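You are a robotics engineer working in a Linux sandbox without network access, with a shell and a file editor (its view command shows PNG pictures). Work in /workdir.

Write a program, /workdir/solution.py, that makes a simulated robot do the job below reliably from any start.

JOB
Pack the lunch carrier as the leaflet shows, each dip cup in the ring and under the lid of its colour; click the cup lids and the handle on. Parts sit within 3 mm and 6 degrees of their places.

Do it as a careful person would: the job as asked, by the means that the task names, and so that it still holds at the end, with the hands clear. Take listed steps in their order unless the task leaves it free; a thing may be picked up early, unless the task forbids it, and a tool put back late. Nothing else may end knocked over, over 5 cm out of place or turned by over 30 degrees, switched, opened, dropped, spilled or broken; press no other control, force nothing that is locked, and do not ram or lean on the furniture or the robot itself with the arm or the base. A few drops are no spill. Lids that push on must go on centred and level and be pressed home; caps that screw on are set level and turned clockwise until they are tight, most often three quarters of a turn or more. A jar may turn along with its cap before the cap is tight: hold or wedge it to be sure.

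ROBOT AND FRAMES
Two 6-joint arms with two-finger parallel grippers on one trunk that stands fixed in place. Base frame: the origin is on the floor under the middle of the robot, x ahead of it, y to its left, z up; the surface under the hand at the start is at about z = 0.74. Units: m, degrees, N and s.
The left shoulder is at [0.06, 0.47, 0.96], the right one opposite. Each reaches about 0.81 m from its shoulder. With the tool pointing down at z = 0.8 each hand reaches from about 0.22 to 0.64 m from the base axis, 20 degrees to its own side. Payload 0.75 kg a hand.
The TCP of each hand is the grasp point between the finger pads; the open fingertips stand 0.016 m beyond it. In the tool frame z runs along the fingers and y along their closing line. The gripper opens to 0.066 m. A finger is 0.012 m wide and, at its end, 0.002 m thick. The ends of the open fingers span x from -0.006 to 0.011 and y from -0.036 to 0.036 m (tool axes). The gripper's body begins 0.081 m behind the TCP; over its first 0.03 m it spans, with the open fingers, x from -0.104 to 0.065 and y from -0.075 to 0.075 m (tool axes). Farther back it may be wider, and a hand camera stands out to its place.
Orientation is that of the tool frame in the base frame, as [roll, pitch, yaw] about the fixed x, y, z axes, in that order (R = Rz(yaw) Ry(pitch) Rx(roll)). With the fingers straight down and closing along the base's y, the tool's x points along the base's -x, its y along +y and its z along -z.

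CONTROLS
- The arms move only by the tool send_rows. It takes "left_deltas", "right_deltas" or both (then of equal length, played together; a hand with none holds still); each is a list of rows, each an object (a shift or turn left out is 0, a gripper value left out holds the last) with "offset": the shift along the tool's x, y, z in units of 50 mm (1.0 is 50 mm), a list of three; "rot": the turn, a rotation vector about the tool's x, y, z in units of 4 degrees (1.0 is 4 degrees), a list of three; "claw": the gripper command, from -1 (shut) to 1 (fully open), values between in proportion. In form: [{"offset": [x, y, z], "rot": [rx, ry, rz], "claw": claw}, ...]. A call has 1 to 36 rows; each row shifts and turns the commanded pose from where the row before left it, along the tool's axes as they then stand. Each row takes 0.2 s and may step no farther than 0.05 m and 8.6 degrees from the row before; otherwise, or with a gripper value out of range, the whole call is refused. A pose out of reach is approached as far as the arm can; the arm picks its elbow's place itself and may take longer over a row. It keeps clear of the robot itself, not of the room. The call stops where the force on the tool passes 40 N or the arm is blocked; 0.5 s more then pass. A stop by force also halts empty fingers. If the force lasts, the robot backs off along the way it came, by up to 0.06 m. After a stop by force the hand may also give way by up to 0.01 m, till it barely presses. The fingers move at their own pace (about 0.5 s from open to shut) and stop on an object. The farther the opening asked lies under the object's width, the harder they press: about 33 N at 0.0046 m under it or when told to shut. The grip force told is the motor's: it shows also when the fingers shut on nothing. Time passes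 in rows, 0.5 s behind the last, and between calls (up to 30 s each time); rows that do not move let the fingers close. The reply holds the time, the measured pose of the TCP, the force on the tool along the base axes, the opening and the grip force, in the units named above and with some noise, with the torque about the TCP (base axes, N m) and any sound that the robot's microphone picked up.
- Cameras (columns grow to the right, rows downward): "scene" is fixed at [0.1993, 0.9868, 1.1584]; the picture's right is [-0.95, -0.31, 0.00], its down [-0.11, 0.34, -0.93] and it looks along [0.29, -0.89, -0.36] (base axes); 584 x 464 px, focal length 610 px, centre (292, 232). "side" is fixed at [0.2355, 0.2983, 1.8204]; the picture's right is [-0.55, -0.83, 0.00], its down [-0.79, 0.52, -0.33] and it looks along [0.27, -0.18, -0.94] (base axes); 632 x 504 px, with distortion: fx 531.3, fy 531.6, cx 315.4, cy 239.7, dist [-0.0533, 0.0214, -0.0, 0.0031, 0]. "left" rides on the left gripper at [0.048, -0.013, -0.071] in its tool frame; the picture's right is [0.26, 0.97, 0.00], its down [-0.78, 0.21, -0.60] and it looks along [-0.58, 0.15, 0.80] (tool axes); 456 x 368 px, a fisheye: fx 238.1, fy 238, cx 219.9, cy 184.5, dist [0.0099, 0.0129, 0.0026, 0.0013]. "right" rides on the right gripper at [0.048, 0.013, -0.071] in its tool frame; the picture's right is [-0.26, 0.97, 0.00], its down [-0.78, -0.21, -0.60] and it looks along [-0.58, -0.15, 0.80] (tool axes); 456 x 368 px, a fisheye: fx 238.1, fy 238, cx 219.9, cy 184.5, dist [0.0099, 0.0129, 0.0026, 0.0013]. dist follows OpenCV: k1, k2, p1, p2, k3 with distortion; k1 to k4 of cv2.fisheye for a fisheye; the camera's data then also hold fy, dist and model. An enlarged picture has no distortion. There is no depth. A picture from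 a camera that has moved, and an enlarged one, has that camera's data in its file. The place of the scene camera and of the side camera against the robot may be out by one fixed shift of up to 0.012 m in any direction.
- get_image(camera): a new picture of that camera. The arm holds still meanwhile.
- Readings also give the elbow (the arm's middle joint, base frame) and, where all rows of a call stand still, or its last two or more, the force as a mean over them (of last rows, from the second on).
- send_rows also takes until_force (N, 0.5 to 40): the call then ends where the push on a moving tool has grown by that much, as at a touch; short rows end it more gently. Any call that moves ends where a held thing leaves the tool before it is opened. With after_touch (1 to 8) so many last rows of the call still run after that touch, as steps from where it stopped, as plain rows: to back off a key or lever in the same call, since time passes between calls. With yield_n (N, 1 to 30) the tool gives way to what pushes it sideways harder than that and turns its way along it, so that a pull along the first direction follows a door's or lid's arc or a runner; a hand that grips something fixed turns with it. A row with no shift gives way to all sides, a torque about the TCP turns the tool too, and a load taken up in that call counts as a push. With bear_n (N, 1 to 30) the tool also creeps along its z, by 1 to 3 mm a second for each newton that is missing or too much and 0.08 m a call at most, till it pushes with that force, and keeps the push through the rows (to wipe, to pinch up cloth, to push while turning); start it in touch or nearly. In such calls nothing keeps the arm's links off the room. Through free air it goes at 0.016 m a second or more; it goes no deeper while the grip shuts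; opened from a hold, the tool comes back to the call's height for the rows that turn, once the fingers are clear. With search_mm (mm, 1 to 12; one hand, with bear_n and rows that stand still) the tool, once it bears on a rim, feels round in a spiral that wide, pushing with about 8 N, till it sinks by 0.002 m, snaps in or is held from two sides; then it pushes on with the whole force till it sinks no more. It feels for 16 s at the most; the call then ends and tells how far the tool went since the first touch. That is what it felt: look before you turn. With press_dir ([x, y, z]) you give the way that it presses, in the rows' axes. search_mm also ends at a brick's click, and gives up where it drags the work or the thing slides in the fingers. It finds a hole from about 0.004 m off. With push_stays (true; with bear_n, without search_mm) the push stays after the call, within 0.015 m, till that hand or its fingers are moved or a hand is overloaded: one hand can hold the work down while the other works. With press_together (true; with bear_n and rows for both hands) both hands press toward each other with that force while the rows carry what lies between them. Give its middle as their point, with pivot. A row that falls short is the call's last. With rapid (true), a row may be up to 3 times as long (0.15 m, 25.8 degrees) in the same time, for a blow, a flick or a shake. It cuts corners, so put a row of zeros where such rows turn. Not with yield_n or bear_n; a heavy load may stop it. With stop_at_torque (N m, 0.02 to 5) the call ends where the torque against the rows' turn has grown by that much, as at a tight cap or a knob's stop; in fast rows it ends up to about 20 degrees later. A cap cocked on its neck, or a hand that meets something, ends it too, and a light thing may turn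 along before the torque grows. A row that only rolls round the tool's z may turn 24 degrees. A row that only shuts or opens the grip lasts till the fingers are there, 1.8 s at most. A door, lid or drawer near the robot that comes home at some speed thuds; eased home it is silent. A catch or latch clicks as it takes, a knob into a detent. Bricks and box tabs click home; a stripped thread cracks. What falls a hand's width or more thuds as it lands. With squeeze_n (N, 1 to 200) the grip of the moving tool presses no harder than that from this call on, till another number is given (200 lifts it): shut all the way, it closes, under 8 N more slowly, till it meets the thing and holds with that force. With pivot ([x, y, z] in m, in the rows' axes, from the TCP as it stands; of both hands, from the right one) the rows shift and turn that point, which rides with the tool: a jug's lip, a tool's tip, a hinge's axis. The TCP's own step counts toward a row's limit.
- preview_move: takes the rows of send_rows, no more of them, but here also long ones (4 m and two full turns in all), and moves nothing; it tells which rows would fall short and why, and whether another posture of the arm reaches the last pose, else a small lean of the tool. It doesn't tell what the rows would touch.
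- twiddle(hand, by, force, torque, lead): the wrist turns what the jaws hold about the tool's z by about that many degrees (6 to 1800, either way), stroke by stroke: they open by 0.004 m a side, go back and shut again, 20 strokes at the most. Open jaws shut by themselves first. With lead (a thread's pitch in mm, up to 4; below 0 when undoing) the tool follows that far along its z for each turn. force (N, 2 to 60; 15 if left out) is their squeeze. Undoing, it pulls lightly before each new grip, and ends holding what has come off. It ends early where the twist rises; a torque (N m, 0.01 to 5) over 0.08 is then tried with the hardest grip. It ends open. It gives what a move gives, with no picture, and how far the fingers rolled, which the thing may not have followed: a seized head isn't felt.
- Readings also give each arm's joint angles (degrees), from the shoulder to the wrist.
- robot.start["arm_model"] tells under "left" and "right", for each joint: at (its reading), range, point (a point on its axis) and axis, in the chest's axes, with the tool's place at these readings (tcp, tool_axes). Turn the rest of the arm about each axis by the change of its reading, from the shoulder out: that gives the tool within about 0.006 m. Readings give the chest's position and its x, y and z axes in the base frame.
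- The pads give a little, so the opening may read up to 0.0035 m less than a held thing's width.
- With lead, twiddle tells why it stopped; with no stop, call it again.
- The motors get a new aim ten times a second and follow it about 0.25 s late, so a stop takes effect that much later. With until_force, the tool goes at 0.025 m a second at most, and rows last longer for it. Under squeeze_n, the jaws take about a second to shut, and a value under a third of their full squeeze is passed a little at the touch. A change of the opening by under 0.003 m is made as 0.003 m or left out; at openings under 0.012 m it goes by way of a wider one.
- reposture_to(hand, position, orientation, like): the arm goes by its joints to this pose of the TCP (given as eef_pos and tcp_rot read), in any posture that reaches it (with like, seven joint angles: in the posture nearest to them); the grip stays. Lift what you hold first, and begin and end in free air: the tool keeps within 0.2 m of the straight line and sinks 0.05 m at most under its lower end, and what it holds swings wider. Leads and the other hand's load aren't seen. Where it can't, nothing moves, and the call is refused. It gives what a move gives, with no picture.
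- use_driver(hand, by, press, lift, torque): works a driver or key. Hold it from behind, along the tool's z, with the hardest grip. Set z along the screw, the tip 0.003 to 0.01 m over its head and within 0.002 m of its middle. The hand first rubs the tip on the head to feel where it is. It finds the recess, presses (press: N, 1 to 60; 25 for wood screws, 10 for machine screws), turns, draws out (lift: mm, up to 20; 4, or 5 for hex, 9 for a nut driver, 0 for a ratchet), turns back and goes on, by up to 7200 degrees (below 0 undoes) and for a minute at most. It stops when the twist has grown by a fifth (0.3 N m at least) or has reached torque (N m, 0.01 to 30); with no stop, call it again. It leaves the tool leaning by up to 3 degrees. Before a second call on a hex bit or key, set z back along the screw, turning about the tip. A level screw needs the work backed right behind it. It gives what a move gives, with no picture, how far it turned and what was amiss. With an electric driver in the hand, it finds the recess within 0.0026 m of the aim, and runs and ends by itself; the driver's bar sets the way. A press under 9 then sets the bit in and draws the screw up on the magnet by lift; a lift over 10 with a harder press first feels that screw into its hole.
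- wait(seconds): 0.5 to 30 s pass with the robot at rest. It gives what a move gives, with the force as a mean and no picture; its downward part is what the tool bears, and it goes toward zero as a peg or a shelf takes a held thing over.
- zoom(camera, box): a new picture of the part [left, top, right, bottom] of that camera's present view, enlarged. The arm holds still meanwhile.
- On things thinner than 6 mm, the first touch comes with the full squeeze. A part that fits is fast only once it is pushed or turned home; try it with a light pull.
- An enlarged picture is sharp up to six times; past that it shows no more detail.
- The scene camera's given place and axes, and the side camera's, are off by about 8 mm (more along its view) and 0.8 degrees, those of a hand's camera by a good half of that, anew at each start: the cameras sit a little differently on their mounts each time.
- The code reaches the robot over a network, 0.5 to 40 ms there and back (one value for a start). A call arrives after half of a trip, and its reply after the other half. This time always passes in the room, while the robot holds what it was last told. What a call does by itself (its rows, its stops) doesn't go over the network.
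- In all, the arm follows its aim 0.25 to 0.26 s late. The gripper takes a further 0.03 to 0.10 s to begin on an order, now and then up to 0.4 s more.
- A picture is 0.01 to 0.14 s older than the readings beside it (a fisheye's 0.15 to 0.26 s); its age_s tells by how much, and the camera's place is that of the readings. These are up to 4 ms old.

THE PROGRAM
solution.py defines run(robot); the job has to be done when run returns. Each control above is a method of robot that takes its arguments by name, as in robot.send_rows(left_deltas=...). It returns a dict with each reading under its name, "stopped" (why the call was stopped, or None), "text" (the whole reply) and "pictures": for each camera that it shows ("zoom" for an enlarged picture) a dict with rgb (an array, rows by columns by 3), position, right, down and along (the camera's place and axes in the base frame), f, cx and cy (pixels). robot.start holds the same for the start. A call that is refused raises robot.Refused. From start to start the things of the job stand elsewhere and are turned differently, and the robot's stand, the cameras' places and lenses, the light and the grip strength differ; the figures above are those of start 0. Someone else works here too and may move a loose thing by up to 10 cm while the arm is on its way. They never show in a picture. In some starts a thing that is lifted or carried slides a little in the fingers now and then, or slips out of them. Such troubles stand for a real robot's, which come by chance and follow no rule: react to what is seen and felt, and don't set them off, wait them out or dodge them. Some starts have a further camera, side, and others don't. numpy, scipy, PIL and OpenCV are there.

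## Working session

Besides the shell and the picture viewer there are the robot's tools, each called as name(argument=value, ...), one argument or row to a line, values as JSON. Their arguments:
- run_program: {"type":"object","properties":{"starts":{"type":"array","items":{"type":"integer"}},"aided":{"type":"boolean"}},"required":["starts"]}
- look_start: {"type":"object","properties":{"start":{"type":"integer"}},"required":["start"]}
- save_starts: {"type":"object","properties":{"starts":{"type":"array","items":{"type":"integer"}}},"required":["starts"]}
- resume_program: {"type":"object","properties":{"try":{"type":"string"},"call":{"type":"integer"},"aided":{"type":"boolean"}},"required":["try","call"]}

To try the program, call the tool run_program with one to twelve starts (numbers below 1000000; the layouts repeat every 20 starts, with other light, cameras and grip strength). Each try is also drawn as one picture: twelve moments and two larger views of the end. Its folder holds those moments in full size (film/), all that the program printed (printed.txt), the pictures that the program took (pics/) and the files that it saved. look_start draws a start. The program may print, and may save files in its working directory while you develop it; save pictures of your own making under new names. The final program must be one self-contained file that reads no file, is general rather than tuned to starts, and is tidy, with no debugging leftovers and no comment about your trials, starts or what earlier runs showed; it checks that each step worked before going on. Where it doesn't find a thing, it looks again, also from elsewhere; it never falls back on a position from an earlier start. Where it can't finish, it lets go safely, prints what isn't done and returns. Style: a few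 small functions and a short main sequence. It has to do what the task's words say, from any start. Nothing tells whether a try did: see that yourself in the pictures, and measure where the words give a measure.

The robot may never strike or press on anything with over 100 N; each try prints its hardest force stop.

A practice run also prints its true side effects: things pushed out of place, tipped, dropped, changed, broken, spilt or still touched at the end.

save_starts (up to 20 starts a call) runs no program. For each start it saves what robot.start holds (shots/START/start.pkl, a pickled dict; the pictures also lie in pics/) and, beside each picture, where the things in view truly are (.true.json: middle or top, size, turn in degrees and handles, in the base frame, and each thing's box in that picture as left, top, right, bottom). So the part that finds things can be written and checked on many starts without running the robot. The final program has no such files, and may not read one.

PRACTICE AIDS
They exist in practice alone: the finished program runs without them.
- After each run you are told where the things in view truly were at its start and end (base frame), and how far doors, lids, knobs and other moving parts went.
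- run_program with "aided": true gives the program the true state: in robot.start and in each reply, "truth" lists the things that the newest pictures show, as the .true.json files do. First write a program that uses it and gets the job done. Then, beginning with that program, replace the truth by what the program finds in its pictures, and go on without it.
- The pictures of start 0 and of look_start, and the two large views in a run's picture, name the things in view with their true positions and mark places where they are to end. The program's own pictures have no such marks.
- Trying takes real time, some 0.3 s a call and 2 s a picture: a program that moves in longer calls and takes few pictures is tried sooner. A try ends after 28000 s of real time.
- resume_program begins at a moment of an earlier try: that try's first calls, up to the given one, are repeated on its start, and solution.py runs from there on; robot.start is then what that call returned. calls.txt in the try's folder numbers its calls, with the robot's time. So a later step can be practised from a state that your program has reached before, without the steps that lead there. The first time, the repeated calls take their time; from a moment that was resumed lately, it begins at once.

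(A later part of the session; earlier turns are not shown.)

View /tmp/all_scene.png

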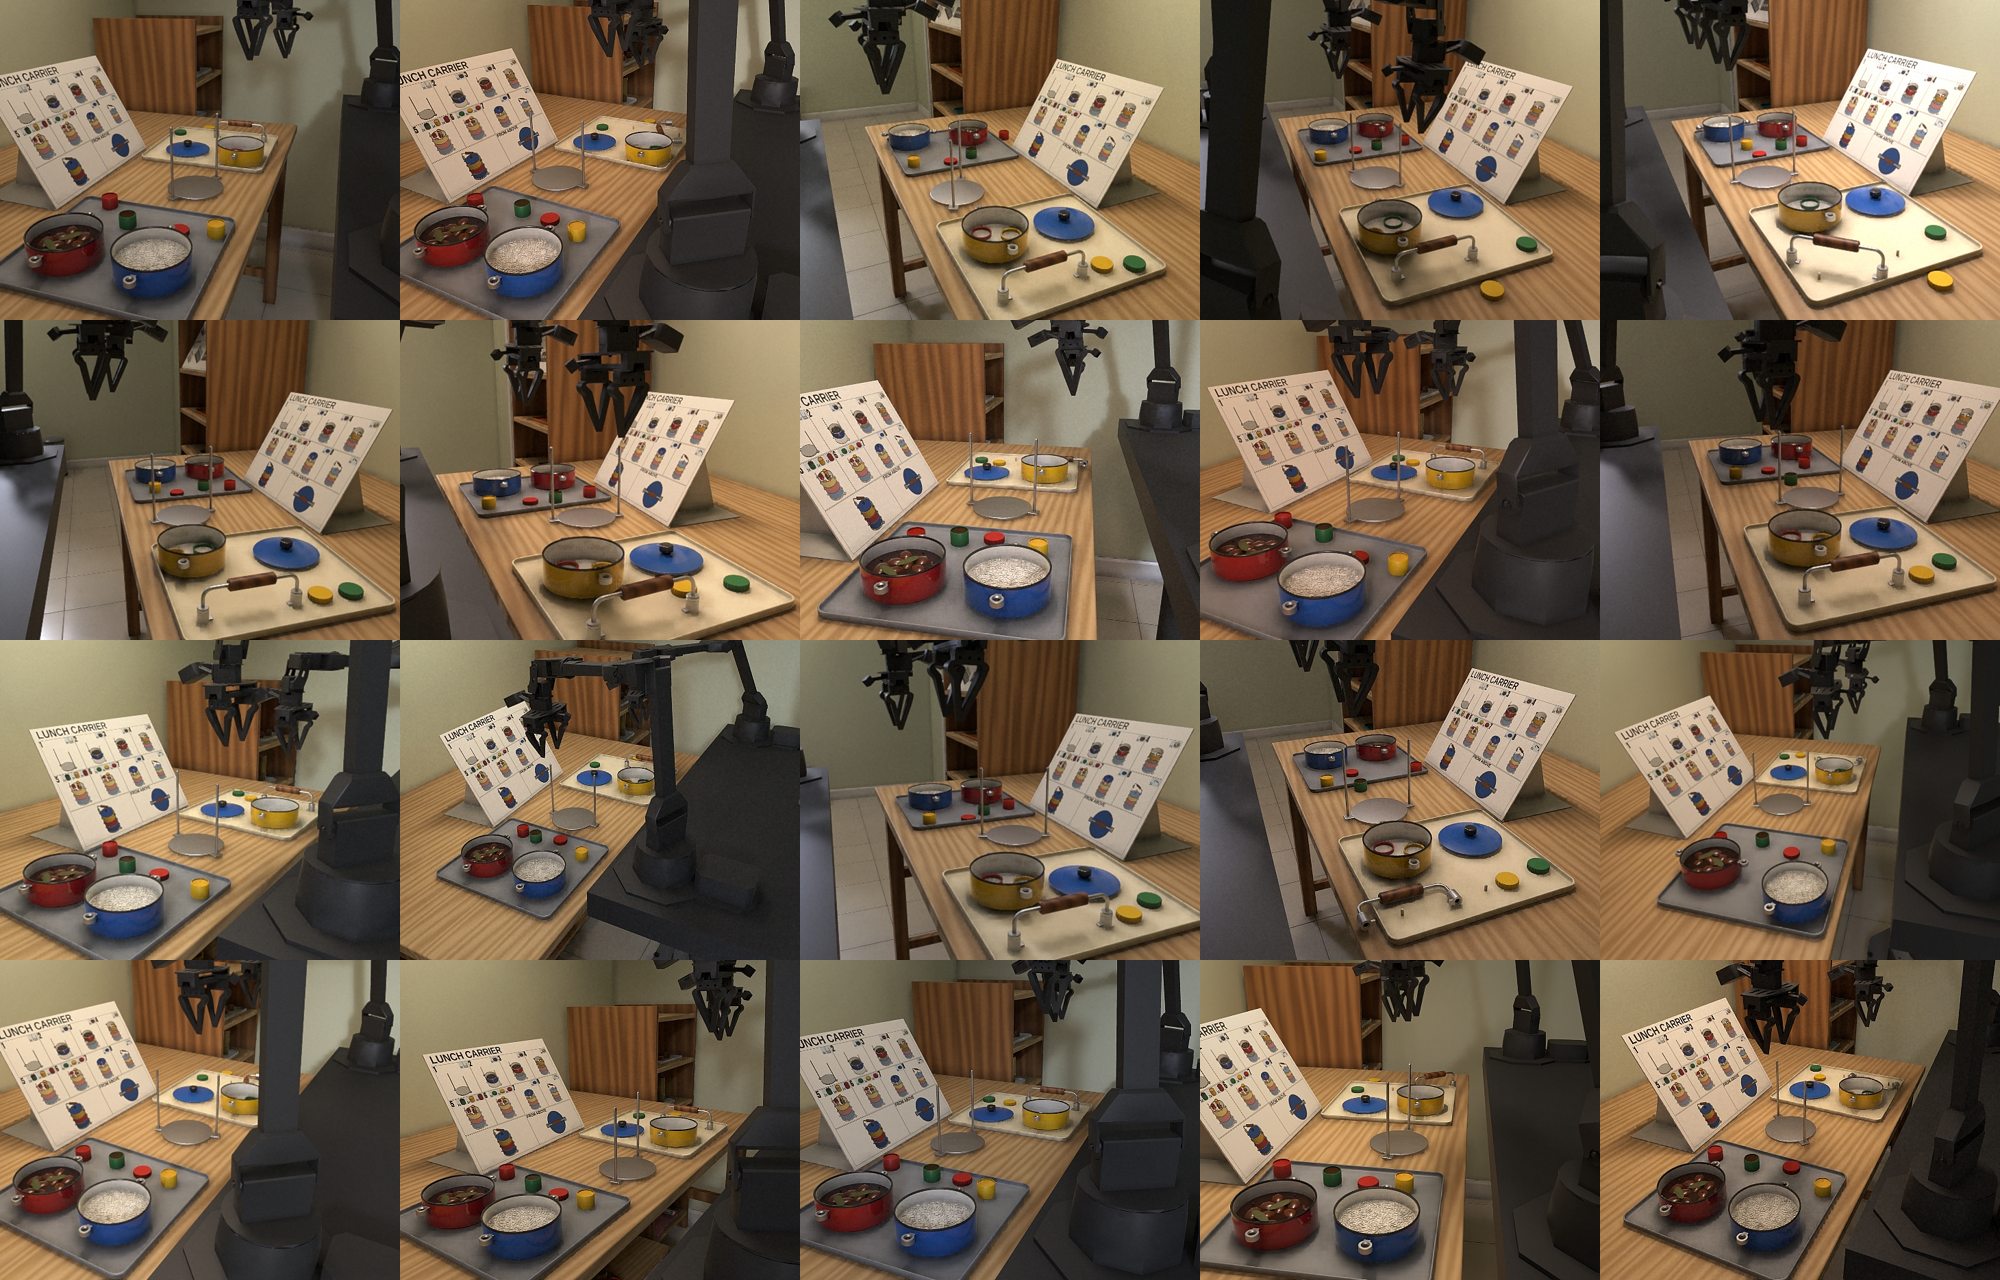

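View /tmp/all_side.png

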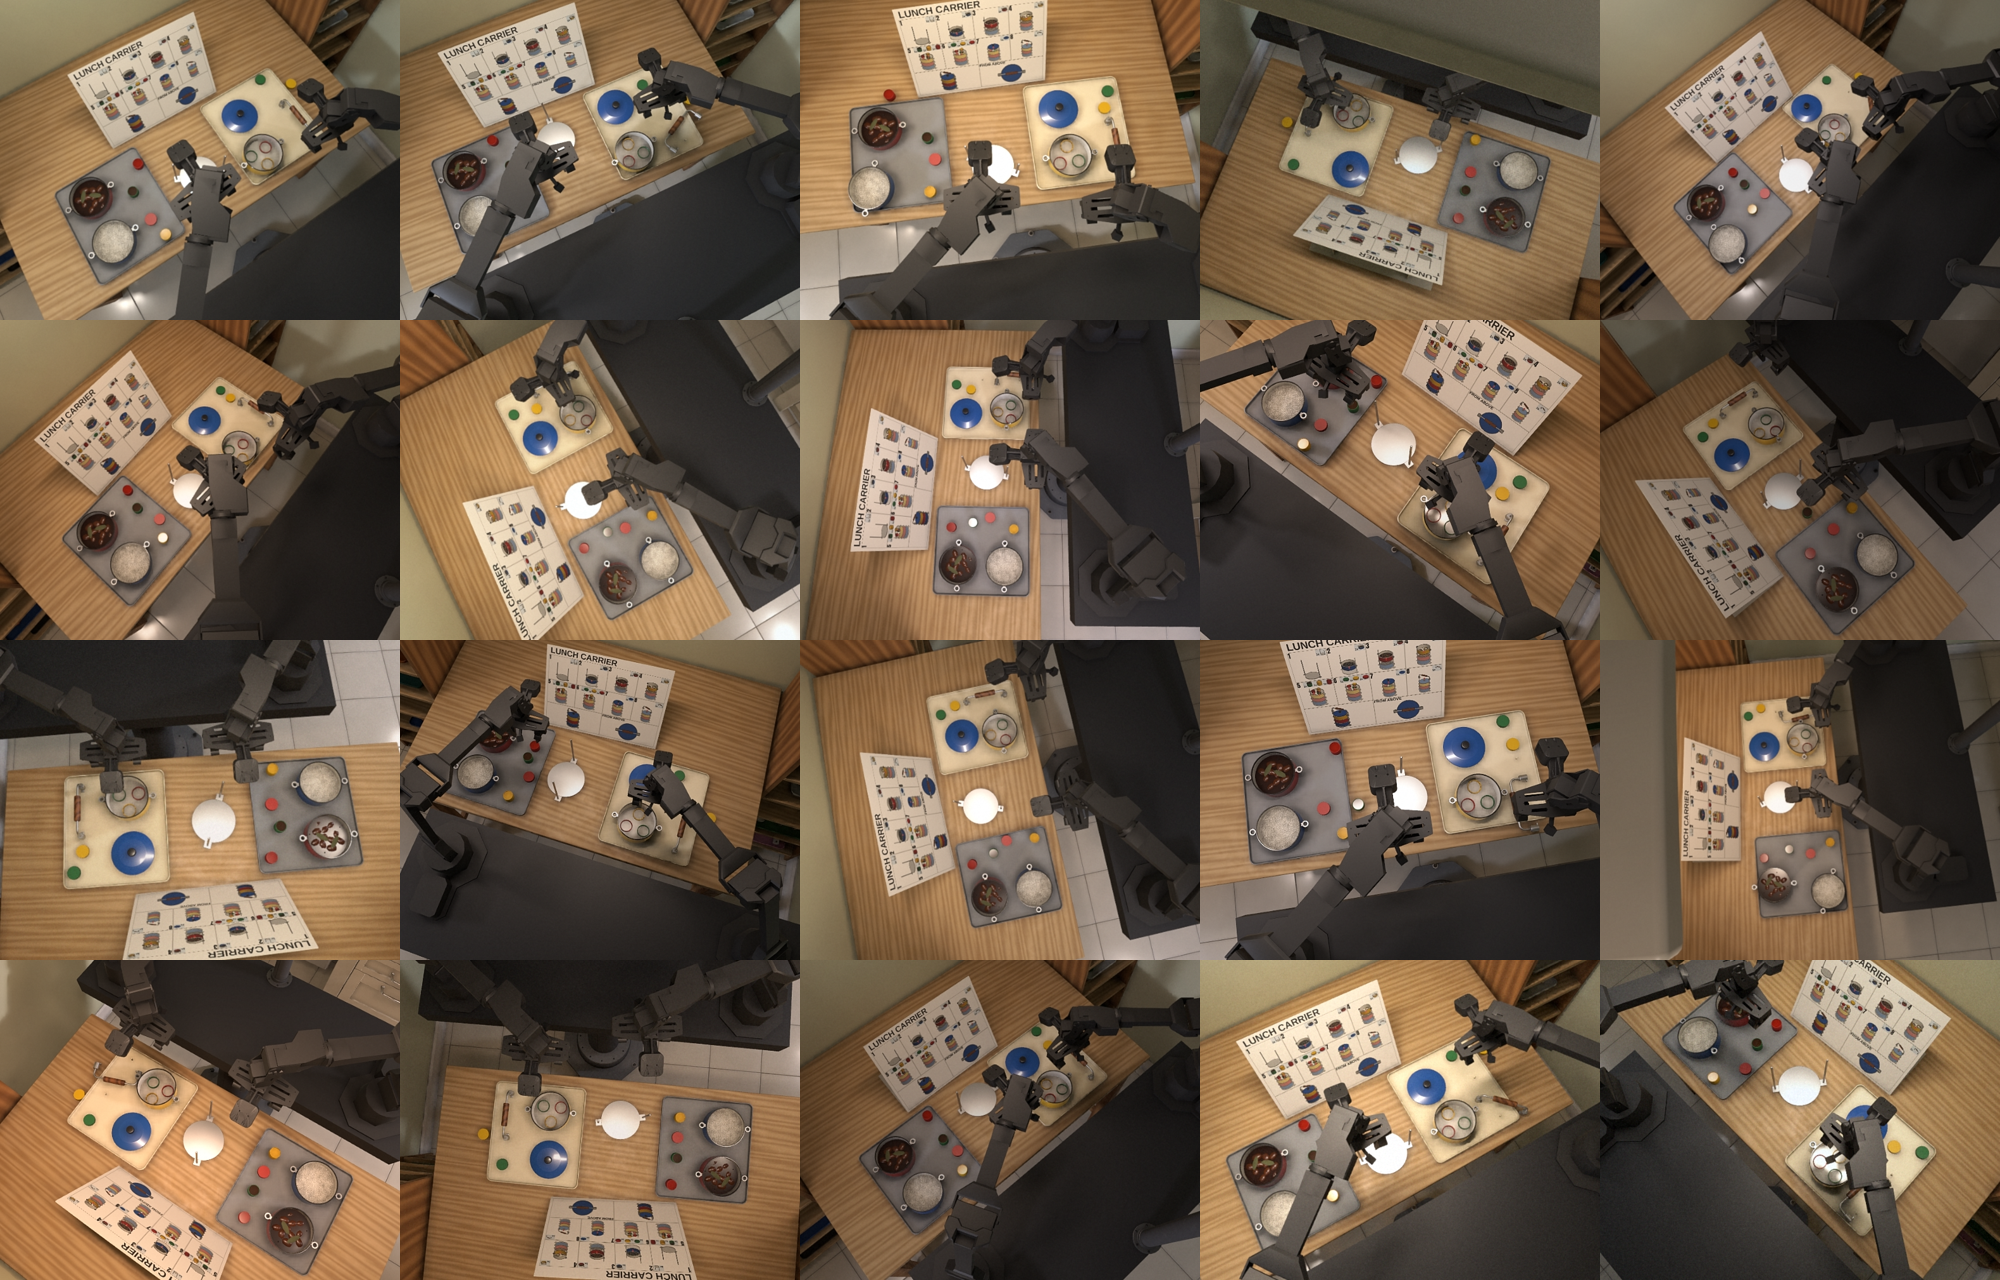

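save_starts(
  starts=[20,21,22,23,24,25,26,27,28,29,30,31,32,33,34,35,36,37,38,39],
)

```text
shots/20: start.pkl, pics/000_scene.true.json, pics/000_right.true.json, pics/000_left.true.json, pics/000_side.true.json
shots/21: start.pkl, pics/000_scene.true.json, pics/000_right.true.json, pics/000_left.true.json, pics/000_side.true.json
shots/22: start.pkl, pics/000_scene.true.json, pics/000_right.true.json, pics/000_left.true.json, pics/000_side.true.json
shots/23: start.pkl, pics/000_scene.true.json, pics/000_right.true.json, pics/000_left.true.json, pics/000_side.true.json
shots/24: start.pkl, pics/000_scene.true.json, pics/000_right.true.json, pics/000_left.true.json, pics/000_side.true.json
shots/25: start.pkl, pics/000_scene.true.json, pics/000_right.true.json, pics/000_left.true.json, pics/000_side.true.json
shots/26: start.pkl, pics/000_scene.true.json, pics/000_right.true.json, pics/000_left.true.json, pics/000_side.true.json
shots/27: start.pkl, pics/000_scene.true.json, pics/000_right.true.json, pics/000_left.true.json, pics/000_side.true.json
shots/28: start.pkl, pics/000_scene.true.json, pics/000_right.true.json, pics/000_left.true.json, pics/000_side.true.json
shots/29: start.pkl, pics/000_scene.true.json, pics/000_right.true.json, pics/000_left.true.json, pics/000_side.true.json
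shots/30: start.pkl, pics/000_scene.true.json, pics/000_right.true.json, pics/000_left.true.json, pics/000_side.true.json
shots/31: start.pkl, pics/000_scene.true.json, pics/000_right.true.json, pics/000_left.true.json, pics/000_side.true.json
shots/32: start.pkl, pics/000_scene.true.json, pics/000_right.true.json, pics/000_left.true.json, pics/000_side.true.json
shots/33: start.pkl, pics/000_scene.true.json, pics/000_right.true.json, pics/000_left.true.json, pics/000_side.true.json
shots/34: start.pkl, pics/000_scene.true.json, pics/000_right.true.json, pics/000_left.true.json, pics/000_side.true.json
shots/35: start.pkl, pics/000_scene.true.json, pics/000_right.true.json, pics/000_left.true.json, pics/000_side.true.json
shots/36: start.pkl, pics/000_scene.true.json, pics/000_right.true.json, pics/000_left.true.json, pics/000_side.true.json
shots/37: start.pkl, pics/000_scene.true.json, pics/000_right.true.json, pics/000_left.true.json, pics/000_side.true.json
shots/38: start.pkl, pics/000_scene.true.json, pics/000_right.true.json, pics/000_left.true.json, pics/000_side.true.json
shots/39: start.pkl, pics/000_scene.true.json, pics/000_right.true.json, pics/000_left.true.json, pics/000_side.true.json
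```

```bash
cd /workdir; cat > /tmp/a.py <<'E'
import pickle, json, glob, numpy as np
from PIL import Image
for s in range(40):
    d=pickle.load(open(f'shots/{s}/start.pkl','rb'))
    T={}
    for f in glob.glob(f'shots/{s}/pics/*.true.json'):
        for t in json.load(open(f))['things']: T[t['name']]=t
    h=T['carrier handle']
    print(s,len(d['pictures']),{k:v for k,v in h.items() if k not in('name','box')}, np.round(d['pictures']['scene']['position'],2), T['carrier frame']['centre'], [(n,t['tilt']) for n,t in T.items() if t['tilt'] and n!='carrier handle'], d['pictures']['left']['f'],d['pictures']['left']['cx'])
print(T.get('lunch leaflet'))
E
python3 /tmp/a.py
```

```text
0 4 {'centre': [0.475, -0.24, 0.775], 'size': [0.17, 0.019, 0.062], 'yaw': 0.0, 'tilt': 0, 'foot_top_z': [0.744, 0.805]} [0.2  0.99 1.16] [0.491, 0.145, 0.824] [] 238.1 219.9
1 4 {'centre': [0.339, -0.294, 0.755], 'size': [0.17, 0.019, 0.062], 'yaw': 118.0, 'tilt': 91, 'foot_top_z': [0.743, 0.767]} [-0.01  0.86  1.2 ] [0.486, 0.112, 0.824] [] 238.1 219.9
2 4 {'centre': [0.475, -0.24, 0.775], 'size': [0.17, 0.019, 0.062], 'yaw': 0.0, 'tilt': 0, 'foot_top_z': [0.744, 0.805]} [ 0.18 -0.69  1.2 ] [0.455, 0.142, 0.824] [] 238.1 219.9
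3 4 {'centre': [0.375, -0.29, 0.775], 'size': [0.17, 0.019, 0.062], 'yaw': 0.0, 'tilt': 0, 'foot_top_z': [0.744, 0.805]} [ 0.11 -0.79  1.21] [0.397, 0.097, 0.824] [] 238.1 219.9
4 4 {'centre': [0.384, -0.28, 0.775], 'size': [0.17, 0.019, 0.062], 'yaw': 137.0, 'tilt': 0, 'foot_top_z': [0.744, 0.805]} [ 0.09 -0.79  1.18] [0.405, 0.12, 0.824] [] 238.1 219.9
5 4 {'centre': [0.475, -0.29, 0.775], 'size': [0.17, 0.019, 0.062], 'yaw': 0.0, 'tilt': 0, 'foot_top_z': [0.744, 0.805]} [ 0.26 -0.78  1.12] [0.465, 0.112, 0.824] [] 238.1 219.9
6 4 {'centre': [0.375, -0.39, 0.775], 'size': [0.17, 0.019, 0.062], 'yaw': 0.0, 'tilt': 0, 'foot_top_z': [0.744, 0.805]} [ 0.09 -0.84  1.08] [0.48, 0.03, 0.824] [] 238.1 219.9
7 4 {'centre': [0.365, -0.289, 0.755], 'size': [0.17, 0.019, 0.062], 'yaw': -6.0, 'tilt': 91, 'foot_top_z': [0.742, 0.768]} [0.3  0.96 1.1 ] [0.471, 0.096, 0.824] [] 238.1 219.9
8 4 {'centre': [0.375, -0.24, 0.775], 'size': [0.17, 0.019, 0.062], 'yaw': 0.0, 'tilt': 0, 'foot_top_z': [0.744, 0.805]} [-0.01  0.96  1.13] [0.441, 0.147, 0.824] [] 238.1 219.9
9 4 {'centre': [0.425, -0.24, 0.775], 'size': [0.17, 0.019, 0.062], 'yaw': 0.0, 'tilt': 0, 'foot_top_z': [0.744, 0.805]} [ 0.18 -0.7   1.11] [0.495, 0.129, 0.824] [] 238.1 219.9
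10 4 {'centre': [0.425, -0.19, 0.775], 'size': [0.17, 0.019, 0.062], 'yaw': 0.0, 'tilt': 0, 'foot_top_z': [0.744, 0.805]} [-0.05  0.98  1.13] [0.482, 0.206, 0.824] [] 238.1 219.9
11 4 {'centre': [0.375, -0.19, 0.775], 'size': [0.17, 0.019, 0.062], 'yaw': 0.0, 'tilt': 0, 'foot_top_z': [0.744, 0.805]} [-0.17  1.2   1.43] [0.434, 0.233, 0.824] [] 238.1 219.9
12 4 {'centre': [0.475, -0.34, 0.775], 'size': [0.17, 0.019, 0.062], 'yaw': 0.0, 'tilt': 0, 'foot_top_z': [0.744, 0.805]} [ 0.2  -0.79  1.09] [0.576, 0.058, 0.824] [] 238.1 219.9
13 4 {'centre': [0.362, -0.225, 0.755], 'size': [0.17, 0.019, 0.062], 'yaw': 180.0, 'tilt': 91, 'foot_top_z': [0.742, 0.768]} [ 0.16 -0.71  1.17] [0.437, 0.11, 0.824] [] 238.1 219.9
14 4 {'centre': [0.403, -0.219, 0.753], 'size': [0.17, 0.019, 0.062], 'yaw': -170.0, 'tilt': 89, 'foot_top_z': [0.743, 0.763]} [0.2  1.02 1.25] [0.512, 0.129, 0.824] [] 238.1 219.9
15 4 {'centre': [0.379, -0.298, 0.755], 'size': [0.17, 0.019, 0.062], 'yaw': 110.0, 'tilt': 91, 'foot_top_z': [0.742, 0.767]} [-0.03  0.86  1.23] [0.409, 0.072, 0.824] [] 238.1 219.9
16 4 {'centre': [0.475, -0.29, 0.775], 'size': [0.17, 0.019, 0.062], 'yaw': 0.0, 'tilt': 0, 'foot_top_z': [0.744, 0.805]} [0.01 0.84 1.11] [0.455, 0.089, 0.824] [] 238.1 219.9
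17 4 {'centre': [0.375, -0.29, 0.775], 'size': [0.17, 0.019, 0.062], 'yaw': 0.0, 'tilt': 0, 'foot_top_z': [0.744, 0.805]} [0.01 0.94 1.15] [0.502, 0.078, 0.824] [] 238.1 219.9
18 4 {'centre': [0.325, -0.359, 0.773], 'size': [0.17, 0.019, 0.062], 'yaw': -136.0, 'tilt': 2, 'foot_top_z': [0.74, 0.806]} [0.24 0.93 1.15] [0.371, 0.036, 0.824] [] 238.1 219.9
19 4 {'centre': [0.351, -0.165, 0.753], 'size': [0.17, 0.019, 0.062], 'yaw': 175.0, 'tilt': 89, 'foot_top_z': [0.743, 0.763]} [0.06 1.01 1.27] [0.463, 0.194, 0.824] [] 238.1 219.9
20 4 {'centre': [0.475, -0.24, 0.775], 'size': [0.17, 0.019, 0.062], 'yaw': 0.0, 'tilt': 0, 'foot_top_z': [0.744, 0.805]} [0.19 0.94 1.28] [0.491, 0.145, 0.824] [] 238.1 219.9
21 4 {'centre': [0.339, -0.294, 0.755], 'size': [0.17, 0.019, 0.062], 'yaw': 118.0, 'tilt': 91, 'foot_top_z': [0.743, 0.767]} [0.05 0.9  1.15] [0.486, 0.112, 0.824] [] 238.1 219.9
22 4 {'centre': [0.475, -0.24, 0.775], 'size': [0.17, 0.019, 0.062], 'yaw': 0.0, 'tilt': 0, 'foot_top_z': [0.744, 0.805]} [0.22 1.05 1.08] [0.455, 0.142, 0.824] [] 238.1 219.9
23 4 {'centre': [0.375, -0.29, 0.775], 'size': [0.17, 0.019, 0.062], 'yaw': 0.0, 'tilt': 0, 'foot_top_z': [0.744, 0.805]} [-0.05  0.84  1.21] [0.397, 0.097, 0.824] [] 238.1 219.9
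24 4 {'centre': [0.384, -0.28, 0.775], 'size': [0.17, 0.019, 0.062], 'yaw': 137.0, 'tilt': 0, 'foot_top_z': [0.744, 0.805]} [-0.02  0.86  1.22] [0.405, 0.12, 0.824] [] 238.1 219.9
25 4 {'centre': [0.475, -0.29, 0.775], 'size': [0.17, 0.019, 0.062], 'yaw': 0.0, 'tilt': 0, 'foot_top_z': [0.744, 0.805]} [0.16 0.95 1.16] [0.465, 0.112, 0.824] [] 238.1 219.9
26 4 {'centre': [0.375, -0.39, 0.775], 'size': [0.17, 0.019, 0.062], 'yaw': 0.0, 'tilt': 0, 'foot_top_z': [0.744, 0.805]} [0.15 0.85 1.17] [0.48, 0.03, 0.824] [] 238.1 219.9
27 4 {'centre': [0.365, -0.289, 0.755], 'size': [0.17, 0.019, 0.062], 'yaw': -6.0, 'tilt': 91, 'foot_top_z': [0.742, 0.768]} [0.12 0.89 1.22] [0.471, 0.096, 0.824] [] 238.1 219.9
28 4 {'centre': [0.375, -0.24, 0.775], 'size': [0.17, 0.019, 0.062], 'yaw': 0.0, 'tilt': 0, 'foot_top_z': [0.744, 0.805]} [-0.1   1.21  1.42] [0.441, 0.147, 0.824] [] 238.1 219.9
29 4 {'centre': [0.425, -0.24, 0.775], 'size': [0.17, 0.019, 0.062], 'yaw': 0.0, 'tilt': 0, 'foot_top_z': [0.744, 0.805]} [0.17 0.95 1.28] [0.495, 0.129, 0.824] [] 238.1 219.9
30 4 {'centre': [0.425, -0.19, 0.775], 'size': [0.17, 0.019, 0.062], 'yaw': 0.0, 'tilt': 0, 'foot_top_z': [0.744, 0.805]} [ 0.21 -0.66  1.29] [0.482, 0.206, 0.824] [] 238.1 219.9
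31 4 {'centre': [0.375, -0.19, 0.775], 'size': [0.17, 0.019, 0.062], 'yaw': 0.0, 'tilt': 0, 'foot_top_z': [0.744, 0.805]} [0.07 1.   1.18] [0.434, 0.233, 0.824] [] 238.1 219.9
32 4 {'centre': [0.475, -0.34, 0.775], 'size': [0.17, 0.019, 0.062], 'yaw': 0.0, 'tilt': 0, 'foot_top_z': [0.744, 0.805]} [ 0.32 -0.82  1.11] [0.576, 0.057, 0.824] [] 238.1 219.9
33 4 {'centre': [0.362, -0.224, 0.755], 'size': [0.17, 0.019, 0.062], 'yaw': 180.0, 'tilt': 91, 'foot_top_z': [0.742, 0.768]} [0.14 1.   1.21] [0.437, 0.11, 0.824] [] 238.1 219.9
34 4 {'centre': [0.403, -0.219, 0.753], 'size': [0.17, 0.019, 0.062], 'yaw': -170.0, 'tilt': 89, 'foot_top_z': [0.743, 0.763]} [ 0.15 -0.68  1.25] [0.512, 0.129, 0.824] [] 238.1 219.9
35 4 {'centre': [0.379, -0.298, 0.755], 'size': [0.17, 0.019, 0.062], 'yaw': 110.0, 'tilt': 91, 'foot_top_z': [0.742, 0.767]} [0.05 1.26 1.28] [0.409, 0.072, 0.824] [] 238.1 219.9
36 4 {'centre': [0.475, -0.29, 0.775], 'size': [0.17, 0.019, 0.062], 'yaw': 0.0, 'tilt': 0, 'foot_top_z': [0.744, 0.805]} [0.23 0.94 1.08] [0.455, 0.089, 0.824] [] 238.1 219.9
37 4 {'centre': [0.375, -0.29, 0.775], 'size': [0.17, 0.019, 0.062], 'yaw': 0.0, 'tilt': 0, 'foot_top_z': [0.744, 0.805]} [ 0.17 -0.75  1.22] [0.502, 0.078, 0.824] [] 238.1 219.9
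38 4 {'centre': [0.325, -0.359, 0.773], 'size': [0.17, 0.019, 0.062], 'yaw': -136.0, 'tilt': 2, 'foot_top_z': [0.74, 0.806]} [ 0.14 -0.84  1.3 ] [0.371, 0.036, 0.824] [] 238.1 219.9
39 4 {'centre': [0.351, -0.165, 0.753], 'size': [0.17, 0.019, 0.062], 'yaw': 175.0, 'tilt': 89, 'foot_top_z': [0.743, 0.763]} [-0.22 -0.48  1.23] [0.463, 0.194, 0.824] [] 238.1 219.9
None
```

```bash
cd /workdir; cat > solution.py <<'E'
import numpy as np, time
def show(tag,r):
    print(tag, r['t'], r['left_eef_pos'], r['left_tcp_rot'], r['left_wrist_force'], r['left_finger_gap'], r['left_gripper_force'], r['left_joint angles'], r['stopped'], list(r['pictures']))
def run(robot):
    show('start',robot.start)
    t=time.time()
    r=robot.send_rows(left_deltas=[{'offset':[0,0,0]}]); show('zero',r); print(r['text']); print(time.time()-t); print(r.keys())
    for i in range(3):
        r=robot.send_rows(left_deltas=[{'offset':[0,0,0]}]); show('zero',r)
    r=robot.send_rows(left_deltas=[{'offset':[-0.4,0.8,0]}]*5); show('move +.1 +.2',r)
    for i in range(2):
        r=robot.send_rows(left_deltas=[{'offset':[0,0,0]}]); show('zero',r)
    r=robot.send_rows(left_deltas=[{'offset':[0,0,0.6]}]*5); show('down .15',r)
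    for i in range(6):
        r=robot.send_rows(left_deltas=[{'offset':[0.02,0,0]}]); show('x-1mm',r)
    for i in range(6):
        r=robot.send_rows(left_deltas=[{'offset':[0,0.02,0]}]); show('y+1mm',r)
    for i in range(6):
        r=robot.send_rows(left_deltas=[{'offset':[0,-0.02,0]}]); show('y-1mm',r)
    for i in range(6):
        r=robot.send_rows(left_deltas=[{'offset':[0,0,-0.02]}]); show('z+1mm',r)
    for i in range(6):
        r=robot.send_rows(left_deltas=[{'offset':[0,0,0.02]}]); show('z-1mm',r)
    t=time.time()
    r=robot.get_image(camera='left'); print(r['text'],time.time()-t); print(r.keys())
    print(robot.preview_move(left_deltas=[{'offset':[-6,0,0]}]))
    r=robot.send_rows(left_deltas=[{'claw':0}]); show('claw0',r)
    r=robot.get_image(camera='left')
    r=robot.send_rows(left_deltas=[{'claw':-1}]); show('claw-1',r)
    r=robot.get_image(camera='left')
    r=robot.zoom(camera='left',box=[130,100,330,260]); print({k:v for k,v in r['pictures']['zoom'].items() if k!='rgb'}, r['pictures']['zoom']['rgb'].shape)
    r=robot.wait(seconds=1); show('wait',r)
E
```

```text
(no output)
```

run_program(
  starts=[0],
  aided=true,
)

```text
start 0: the program ran to its end; ended at 33 s after 46 calls; force stops 0; side effects: none; picture: runs/004_start0/film.png
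truly, at the start (base frame, m): carrier frame middle [0.491, 0.145, 0.824], turned -113.0 degrees; blue rice tin middle [0.45, 0.48, 0.769], turned -90.0 degrees; red adobo tin middle [0.61, 0.48, 0.769], turned -90.0 degrees; yellow dip tin middle [0.433, -0.064, 0.769], turned 90.0 degrees; red dip cup middle [0.631, 0.297, 0.757], turned 140.0 degrees; yellow dip cup middle [0.386, 0.337, 0.757], turned 89.0 degrees; green dip cup middle [0.558, 0.357, 0.757], turned 140.0 degrees; carrier lid middle [0.595, -0.09, 0.759], turned 1.0 degrees; red cup lid middle [0.453, 0.353, 0.749], turned 71.0 degrees; yellow cup lid middle [0.6, -0.322, 0.745], turned 6.0 degrees; green cup lid middle [0.673, -0.237, 0.749], turned -16.0 degrees; carrier handle middle [0.475, -0.24, 0.775], turned 0.0 degrees; carrier lid tray middle [0.53, -0.14, 0.748], turned -90.0 degrees; rice and adobo tray middle [0.53, 0.43, 0.746], turned -90.0 degrees
truly, at the end (base frame, m): carrier frame middle [0.491, 0.145, 0.824], turned -113.0 degrees; blue rice tin middle [0.45, 0.48, 0.769], turned -90.0 degrees; red adobo tin middle [0.61, 0.48, 0.769], turned -90.0 degrees; yellow dip tin middle [0.433, -0.064, 0.769], turned 90.0 degrees; red dip cup middle [0.631, 0.297, 0.757], turned 140.0 degrees; yellow dip cup middle [0.386, 0.337, 0.757], turned 89.0 degrees; green dip cup middle [0.558, 0.357, 0.757], turned 140.0 degrees; carrier lid middle [0.595, -0.09, 0.759], turned 1.0 degrees; red cup lid middle [0.453, 0.353, 0.749], turned 71.0 degrees; yellow cup lid middle [0.6, -0.322, 0.745], turned 6.0 degrees; green cup lid middle [0.673, -0.237, 0.749], turned -16.0 degrees; carrier handle middle [0.475, -0.24, 0.775], turned 0.0 degrees; rice and adobo tray middle [0.53,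 0.43, 0.746], turned -90.0 degrees; carrier lid tray middle [0.53, -0.14, 0.748], turned -90.0 degrees
e': [0.45, 0.48, 0.769], 'size': [0.171, 0.128, 0.05], 'yaw': -90.0, 'tilt': 0, 'foot_top_z': [0.744, 0.794]}, {'name': 'red adobo tin', 'centre': [0.61, 0.48, 0.769], 'size': [0.171, 0.128, 0.05], 'yaw': -90.0, 'tilt': 0, 'foot_top_z': [0.744, 0.794]}, {'name': 'yellow dip tin', 'centre': [0.433, -0.064, 0.769], 'size': [0.171, 0.128, 0.05], 'yaw': 90.0, 'tilt': 0, 'foot_top_z': [0.744, 0.794]}, {'name': 'red dip cup', 'centre': [0.631, 0.297, 0.757], 'size': [0.034, 0.034, 0.027], 'yaw': 140.0, 'tilt': 0, 'foot_top_z': [0.744, 0.771]}, {'name': 'yellow dip cup', 'centre': [0.386, 0.337, 0.757], 'size': [0.034, 0.034, 0.027], 'yaw': 89.0, 'tilt': 0, 'foot_top_z': [0.744, 0.771]}, {'name': 'green dip cup', 'centre': [0.558, 0.357, 0.757], 'size': [0.034, 0.034, 0.027], 'yaw': 140.0, 'tilt': 0, 'foot_top_z': [0.744, 0.771]}, {'name': 'carrier lid', 'centre': [0.595, -0.09, 0.759], 'size': [0.128, 0.128, 0.031], 'yaw': 1.0, 'tilt': 0, 'foot_top_z': [0.744, 0.775]}, {'name': 'red cup lid', 'centre': [0.453, 0.353, 0.749], 'size': [0.04, 0.04, 0.011], 'yaw': 71.0, 'tilt': 0, 'foot_top_z': [0.744, 0.755]}, {'name': 'yellow cup lid', 'centre': [0.6, -0.322, 0.745], 'size': [0.04, 0.04, 0.011], 'yaw': 6.0, 'tilt': 0, 'foot_top_z': [0.74, 0.751]}, {'name': 'green cup lid', 'centre': [0.673, -0.237, 0.749], 'size': [0.04, 0.04, 0.011], 'yaw': -16.0, 'tilt': 0, 'foot_top_z': [0.744, 0.755]}, {'name': 'carrier handle', 'centre': [0.475, -0.24, 0.775], 'size': [0.17, 0.019, 0.062], 'yaw': 0.0, 'tilt': 0, 'foot_top_z': [0.744, 0.805]}, {'name': 'rice and adobo tray', 'centre': [0.53, 0.43, 0.746], 'size': [0.31, 0.34, 0.013], 'yaw': -90.0, 'tilt': 0, 'foot_top_z': [0.74, 0.753]}, {'name':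 'carrier lid tray', 'centre': [0.53, -0.14, 0.748], 'size': [0.31, 0.34, 0.016], 'yaw': -90.0, 'tilt': 0, 'foot_top_z': [0.74, 0.756]}], 'pictures': {}}
claw0 30.6 [0.4515, 0.4164, 0.9196] [180.0, -0.9, 179.9] [5.2, -0.4, 2.7] 0.0329 0.1 [7.7, 12.6, 0.0, 101.1, 0.2, 67.2, 7.5] None []
claw-1 31.6 [0.4515, 0.4164, 0.9196] [180.0, -0.9, 179.9] [0.1, -0.8, -0.5] 0.0 26.1 [7.7, 12.6, 0.0, 101.1, 0.2, 67.3, 7.5] None []
{'position': array([0.4046, 0.4031, 0.9907]), 'right': array([-0.2535,  0.9673,  0.0034]), 'down': array([0.7854, 0.2038, 0.5845]), 'along': array([ 0.5647,  0.1509, -0.8114]), 'f': 488.8, 'cx': 201.8, 'cy': 238.9, 'age_s': 0.237} (456, 456, 3)
wait 33.2 [0.4514, 0.4164, 0.9197] [180.0, -0.9, 179.9] [0.0, -0.7, -0.5] 0.0 26.0 [7.7, 12.6, 0.0, 101.1, 0.2, 67.3, 7.5] None []
```

```bash
cd /workdir; d=$(ls -d runs/* | tail -1); cat $d/printed.txt | cut -c1-700; ls $d/pics
```

```text
start 0.0 [0.3582, 0.2168, 1.0698] [179.5, -0.6, 180.0] [-0.8, 0.4, -0.5] 0.066 0.0 [40.4, 6.8, 0.0, 79.6, 0.0, 94.3, 40.3] None ['scene', 'right', 'left', 'side']
zero 0.8 [0.3582, 0.2165, 1.0699] [179.6, -0.6, 180.0] [-1.4, 1.4, -1.6] 0.066 0.1 [40.4, 6.8, 0.0, 79.6, 0.1, 94.4, 40.3] None []
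t: 0.8
left_eef_pos: [0.3582, 0.2165, 1.0699]
left_tcp_rot: [179.6, -0.6, 180.0]
left_wrist_force: [-1.4, 1.4, -1.6]
left_mean force: [-0.48, 0.1, -0.41]
left_ft_torque: [0.01, -0.04, 0.01]
left_finger_gap: 0.066
left_gripper_force: 0.1
left_joint angles: [40.4, 6.8, 0.0, 79.6, 0.1, 94.4, 40.3]
left_elbow: [0.1319, 0.409, 1.2508]
right_eef_pos: [0.3339, -0.1179, 1.0361]
right_tcp_rot: [-179.5, -0.5, -179.8]
right_wrist_force: [-3.0, -2.7, -2.1]
right_mean force: [-1.85, -2.63, -1.98]
right_ft_torque: [0.25, -0.12, 0.02]
right_finger_gap: 0.066
right_gripper_force: 0.2
right_joint angles: [52.1, 17.8, 0.0, 70.6, 0.1, 92.3, 51.9]
right_elbow: [0.1511, -0.353, 1.2269]
left joints allow a turn about the tool's z of: [210.0, -130.0]
chest position: [0.0002, 0.0, 0.96]
chest axes: [[1.0, 0.0, 0.0], [0.0, 1.0, 0.0], [0.0, 0.0, 1.0]]
1.0058043003082275
dict_keys(['stopped', 'text', 't', 'left_eef_pos', 'left_tcp_rot', 'left_wrist_force', 'left_mean force', 'left_ft_torque', 'left_finger_gap', 'left_gripper_force', 'left_joint angles', 'left_elbow', 'right_eef_pos', 'right_tcp_rot', 'right_wrist_force', 'right_mean force', 'right_ft_torque', 'right_finger_gap', 'right_gripper_force', 'right_joint angles', 'right_elbow', "left joints allow a turn about the tool's z of", 'chest position', 'chest axes', 'truth', 'pictures'])
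zero 1.5 [0.3582, 0.2165, 1.0699] [179.6, -0.6, 180.0] [0.1, 0.8, -1.2] 0.066 0.0 [40.4, 6.8, 0.0, 79.6, 0.1, 94.4, 40.3] None []
zero 2.2 [0.3582, 0.2166, 1.0699] [179.6, -0.6, 180.0] [-0.4, 0.2, -0.5] 0.066 0.1 [40.4, 6.8, 0.0, 79.6, 0.1, 94.4, 40.3] None []
zero 3.0 [0.3582, 0.2166, 1.0699] [179.6, -0.6, 180.0] [-0.5, 0.4, -0.7] 0.066 0.0 [40.4, 6.8, 0.0, 79.6, 0.1, 94.4, 40.3] None []
move +.1 +.2 4.5 [0.455, 0.414, 1.0724] [-179.9, -0.6, 180.0] [-13.9, 1.9, -7.5] 0.066 0.0 [8.0, 8.3, 0.0, 77.2, 0.2, 95.2, 7.9] None []
zero 5.2 [0.4559, 0.4153, 1.073] [-179.9, -0.6, 180.0] [-12.8, 1.2, -8.4] 0.066 0.0 [7.8, 8.4, 0.0, 77.0, 0.2, 95.2, 7.8] None []
zero 6.0 [0.456, 0.4153, 1.073] [-179.9, -0.5, 180.0] [-11.0, 1.4, -6.2] 0.066 0.1 [7.7, 8.4, 0.0, 76.9, 0.2, 95.3, 7.7] None []
down .15 7.5 [0.458, 0.4151, 0.9272] [-179.8, -0.1, 180.0] [2.9, -1.7, 5.1] 0.066 0.1 [7.7, 12.7, 0.0, 99.4, 0.2, 68.1, 7.6] None []
x-1mm 8.3 [0.4581, 0.4152, 0.9261] [-179.8, -0.1, 180.0] [2.8, -1.1, 4.9] 0.066 0.0 [7.7, 12.7, 0.0, 99.5, 0.2, 67.8, 7.6] None []
x-1mm 9.0 [0.457, 0.4152, 0.9249] [-179.8, -0.2, 180.0] [3.4, -2.0, 4.2] 0.066 0.1 [7.7, 12.7, 0.0, 99.8, 0.2, 67.7, 7.6] None []
x-1mm 9.7 [0.4553, 0.4158, 0.9228] [-179.8, -0.5, 180.0] [5.6, -1.1, 4.6] 0.066 0.0 [7.7, 12.7, 0.0, 100.2, 0.2, 67.6, 7.6] None []
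x-1mm 10.5 [0.4542, 0.4157, 0.9222] [-179.9, -0.6, 180.0] [6.0, -1.9, 3.0] 0.066 0.0 [7.7, 12.7, 0.0, 100.3, 0.2, 67.6, 7.6] None []
x-1mm 11.2 [0.4531, 0.416, 0.9211] [-179.9, -0.8, -180.0] [7.4, -1.1, 3.4] 0.066 0.1 [7.7, 12.7, 0.0, 100.5, 0.2, 67.6, 7.6] None []
x-1mm 11.9 [0.452, 0.4161, 0.9196] [-179.9, -1.0, -180.0] [8.2, -1.2, 2.5] 0.066 0.2 [7.7, 12.7, 0.0, 100.9, 0.2, 67.4, 7.6] None []
y+1mm 12.7 [0.4513, 0.4168, 0.9187] [-179.9, -1.1, -180.0] [7.9, -1.8, 3.8] 0.066 0.1 [7.6, 12.7, 0.0, 101.1, 0.2, 67.3, 7.5] None []
y+1mm 13.4 [0.451, 0.4174, 0.9187] [-179.9, -1.1, -180.0] [7.9, -2.5, 2.2] 0.066 0.1 [7.5, 12.7, 0.0, 101.1, 0.2, 67.3, 7.4] None []
y+1mm 14.1 [0.4513, 0.4181, 0.9186] [-179.9, -1.1, -180.0] [8.9, -2.0, 2.5] 0.066 0.0 [7.4, 12.7, 0.0, 101.1, 0.3, 67.3, 7.2] None []
y+1mm 14.9 [0.451, 0.4191, 0.9186] [-179.9, -1.2, 179.9] [9.3, -1.8, 1.7] 0.066 0.1 [7.3, 12.7, 0.0, 101.2, 0.3, 67.3, 7.1] None []
y+1mm 15.6 [0.4514, 0.4216, 0.9184] [-179.9, -1.2, 179.9] [6.3, -2.0, 0.3] 0.066 0.1 [7.0, 12.7, 0.0, 101.2, 0.3, 67.3, 6.8] None []
y+1mm 16.4 [0.4513, 0.4217, 0.9183] [-179.9, -1.2, 179.9] [7.5, -1.4, 1.9] 0.066 0.1 [6.9, 12.7, 0.0, 101.2, 0.3, 67.3, 6.7] None []
y-1mm 17.1 [0.4512, 0.4217, 0.9183] [-179.9, -1.2, 179.9] [6.3, -0.2, 0.8] 0.066 0.1 [6.9, 12.7, 0.0, 101.2, 0.3, 67.3, 6.7] None []
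y-1mm 17.8 [0.4512, 0.4217, 0.9182] [-179.9, -1.2, 179.9] [2.8, -0.2, 0.9] 0.066 0.2 [6.9, 12.7, 0.0, 101.3, 0.3, 67.2, 6.7] None []
y-1mm 18.6 [0.4511, 0.4211, 0.9182] [-179.9, -1.2, 179.9] [1.6, 0.6, 0.2] 0.066 0.0 [7.0, 12.7, 0.0, 101.3, 0.3, 67.2, 6.8] None []
y-1mm 19.3 [0.451, 0.4198, 0.9182] [-179.9, -1.2, 179.9] [1.1, 1.3, -0.5] 0.066 0.2 [7.2, 12.7, 0.0, 101.3, 0.3, 67.2, 6.9] None []
y-1mm 20.0 [0.4508, 0.4182, 0.9182] [-179.9, -1.1, 179.9] [-1.5, 1.0, 0.4] 0.066 0.1 [7.4, 12.7, 0.0, 101.3, 0.3, 67.2, 7.2] None []
y-1mm 20.8 [0.4509, 0.4175, 0.9182] [-179.9, -1.1, 179.9] [1.3, 1.1, 0.6] 0.066 0.1 [7.5, 12.7, 0.0, 101.3, 0.3, 67.2, 7.3] None []
z+1mm 21.5 [0.4505, 0.4172, 0.9182] [-179.9, -1.1, 179.9] [-0.6, 1.6, -0.9] 0.066 0.1 [7.6, 12.7, 0.0, 101.3, 0.3, 67.2, 7.4] None []
z+1mm 22.2 [0.4506, 0.4171, 0.9183] [-179.9, -1.1, 179.9] [0.0, 0.2, -2.1] 0.066 0.1 [7.6, 12.7, 0.0, 101.2, 0.3, 67.2, 7.4] None []
z+1mm 23.0 [0.4501, 0.4171, 0.9184] [-179.9, -1.3, 179.9] [-1.7, 0.6, -4.1] 0.066 0.0 [7.6, 12.7, 0.0, 101.2, 0.3, 67.4, 7.4] None []
z+1mm 23.7 [0.4494, 0.4171, 0.9188] [-179.9, -1.5, 179.9] [-3.4, 0.5, -4.7] 0.066 0.0 [7.6, 12.7, 0.0, 101.2, 0.3, 67.6, 7.4] None []
z+1mm 24.4 [0.4495, 0.417, 0.919] [-179.9, -1.4, 179.9] [-1.6, -0.5, -3.9] 0.066 0.1 [7.6, 12.7, 0.0, 101.2, 0.3, 67.6, 7.4] None []
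z+1mm 25.2 [0.4487, 0.4172, 0.9193] [-180.0, -1.7, 179.9] [-5.5, 0.6, -5.2] 0.066 0.0 [7.6, 12.6, 0.0, 101.1, 0.3, 68.0, 7.4] None []
z-1mm 25.9 [0.4489, 0.4172, 0.9196] [-180.0, -1.7, 179.9] [0.3, 0.2, -2.9] 0.066 0.1 [7.6, 12.6, 0.0, 101.0, 0.3, 68.1, 7.4] None []
z-1mm 26.7 [0.449, 0.4172, 0.9197] [-180.0, -1.7, 179.9] [0.0, -0.4, -1.6] 0.066 0.1 [7.6, 12.6, 0.0, 101.0, 0.3, 68.1, 7.4] None []
z-1mm 27.4 [0.4495, 0.4169, 0.9198] [-179.9, -1.5, 179.9] [6.2, -0.6, 0.5] 0.066 0.1 [7.6, 12.6, 0.0, 101.0, 0.3, 67.9, 7.4] None []
z-1mm 28.1 [0.45, 0.4168, 0.9198] [-179.9, -1.4, 179.9] [4.2, -0.4, 0.4] 0.066 0.0 [7.6, 12.6, 0.0, 101.0, 0.3, 67.8, 7.4] None []
z-1mm 28.9 [0.4506, 0.4168, 0.9197] [-179.9, -1.2, 179.9] [7.0, -0.8, 2.4] 0.066 0.2 [7.6, 12.6, 0.0, 101.0, 0.3, 67.6, 7.4] None []
z-1mm 29.6 [0.4505, 0.4168, 0.9197] [-179.9, -1.2, 179.9] [4.1, -1.1, 0.5] 0.066 0.1 [7.6, 12.6, 0.0, 101.1, 0.3, 67.6, 7.4] None []
taken 0.7527117729187012
dict_keys(['stopped', 'text', 'taken', 'truth', 'pictures'])
{'stopped': None, 'text': 'left hand would fall short: row 1 (row 1: the arm is stretched; short by 0.112 m and 0.0 degrees; no clear posture reaches the last pose from here)', 'left hand would fall short': 'row 1 (row 1: the arm is stretched; short by 0.112 m and 0.0 degrees; no clear posture reaches the last pose from here)', 'truth': [{'name': 'carrier frame', 'centre': [0.491, 0.145, 0.824], 'size': [0.17, 0.132, 0.168], 'yaw': -113.0, 'tilt': 0, 'foot_top_z': [0.74, 0.908]}, {'name': 'blue rice tin', 'centre': [0.45, 0.48, 0.769], 'size': [0.171, 0.128, 0.05], 'yaw': -90.0, 'tilt': 0, 'foot_top_z': [0.744, 0.794]}, {'name': 'red adobo tin', 'centre': [0.61, 0.48, 0.769], 'size': [0.171,
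claw0 30.6 [0.4515, 0.4164, 0.9196] [180.0, -0.9, 179.9] [5.2, -0.4, 2.7] 0.0329 0.1 [7.7, 12.6, 0.0, 101.1, 0.2, 67.2, 7.5] None []
claw-1 31.6 [0.4515, 0.4164, 0.9196] [180.0, -0.9, 179.9] [0.1, -0.8, -0.5] 0.0 26.1 [7.7, 12.6, 0.0, 101.1, 0.2, 67.3, 7.5] None []
{'position': array([0.4046, 0.4031, 0.9907]), 'right': array([-0.2535,  0.9673,  0.0034]), 'down': array([0.7854, 0.2038, 0.5845]), 'along': array([ 0.5647,  0.1509, -0.8114]), 'f': 488.8, 'cx': 201.8, 'cy': 238.9, 'age_s': 0.237} (456, 456, 3)
wait 33.2 [0.4514, 0.4164, 0.9197] [180.0, -0.9, 179.9] [0.0, -0.7, -0.5] 0.0 26.0 [7.7, 12.6, 0.0, 101.1, 0.2, 67.3, 7.5] None []
000_left.json
000_left.png
000_right.json
000_right.png
000_scene.json
000_scene.png
000_side.json
000_side.png
044_left.json
044_left.png
047_left.json
047_left.png
050_left.json
050_left.png
051_zoom.json
051_zoom.png
```

```bash
cd /workdir; cat > mont.py <<'E'
import sys
from PIL import Image, ImageDraw
def mont(files,out,cols=3,scale=1.0):
    ims=[Image.open(f).convert('RGB') for f in files]
    w=int(max(i.width for i in ims)*scale); h=int(max(i.height for i in ims)*scale)
    W=Image.new('RGB',(w*min(cols,len(ims)),h*((len(ims)+cols-1)//cols)))
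    for k,(i,f) in enumerate(zip(ims,files)):
        i=i.resize((int(i.width*scale),int(i.height*scale)),Image.LANCZOS)
        ImageDraw.Draw(i).text((3,3),f.split('/')[-1][:-4],fill=(255,255,0))
        W.paste(i,(k%cols*w,k//cols*h))
    W.save(out)
if __name__=='__main__':
    mont(sys.argv[3:],'/tmp/m.png',int(sys.argv[1]),float(sys.argv[2]))
E
python3 mont.py 2 1.5 runs/004_start0/pics/0[45]*.png
```

```text
(no output)
```

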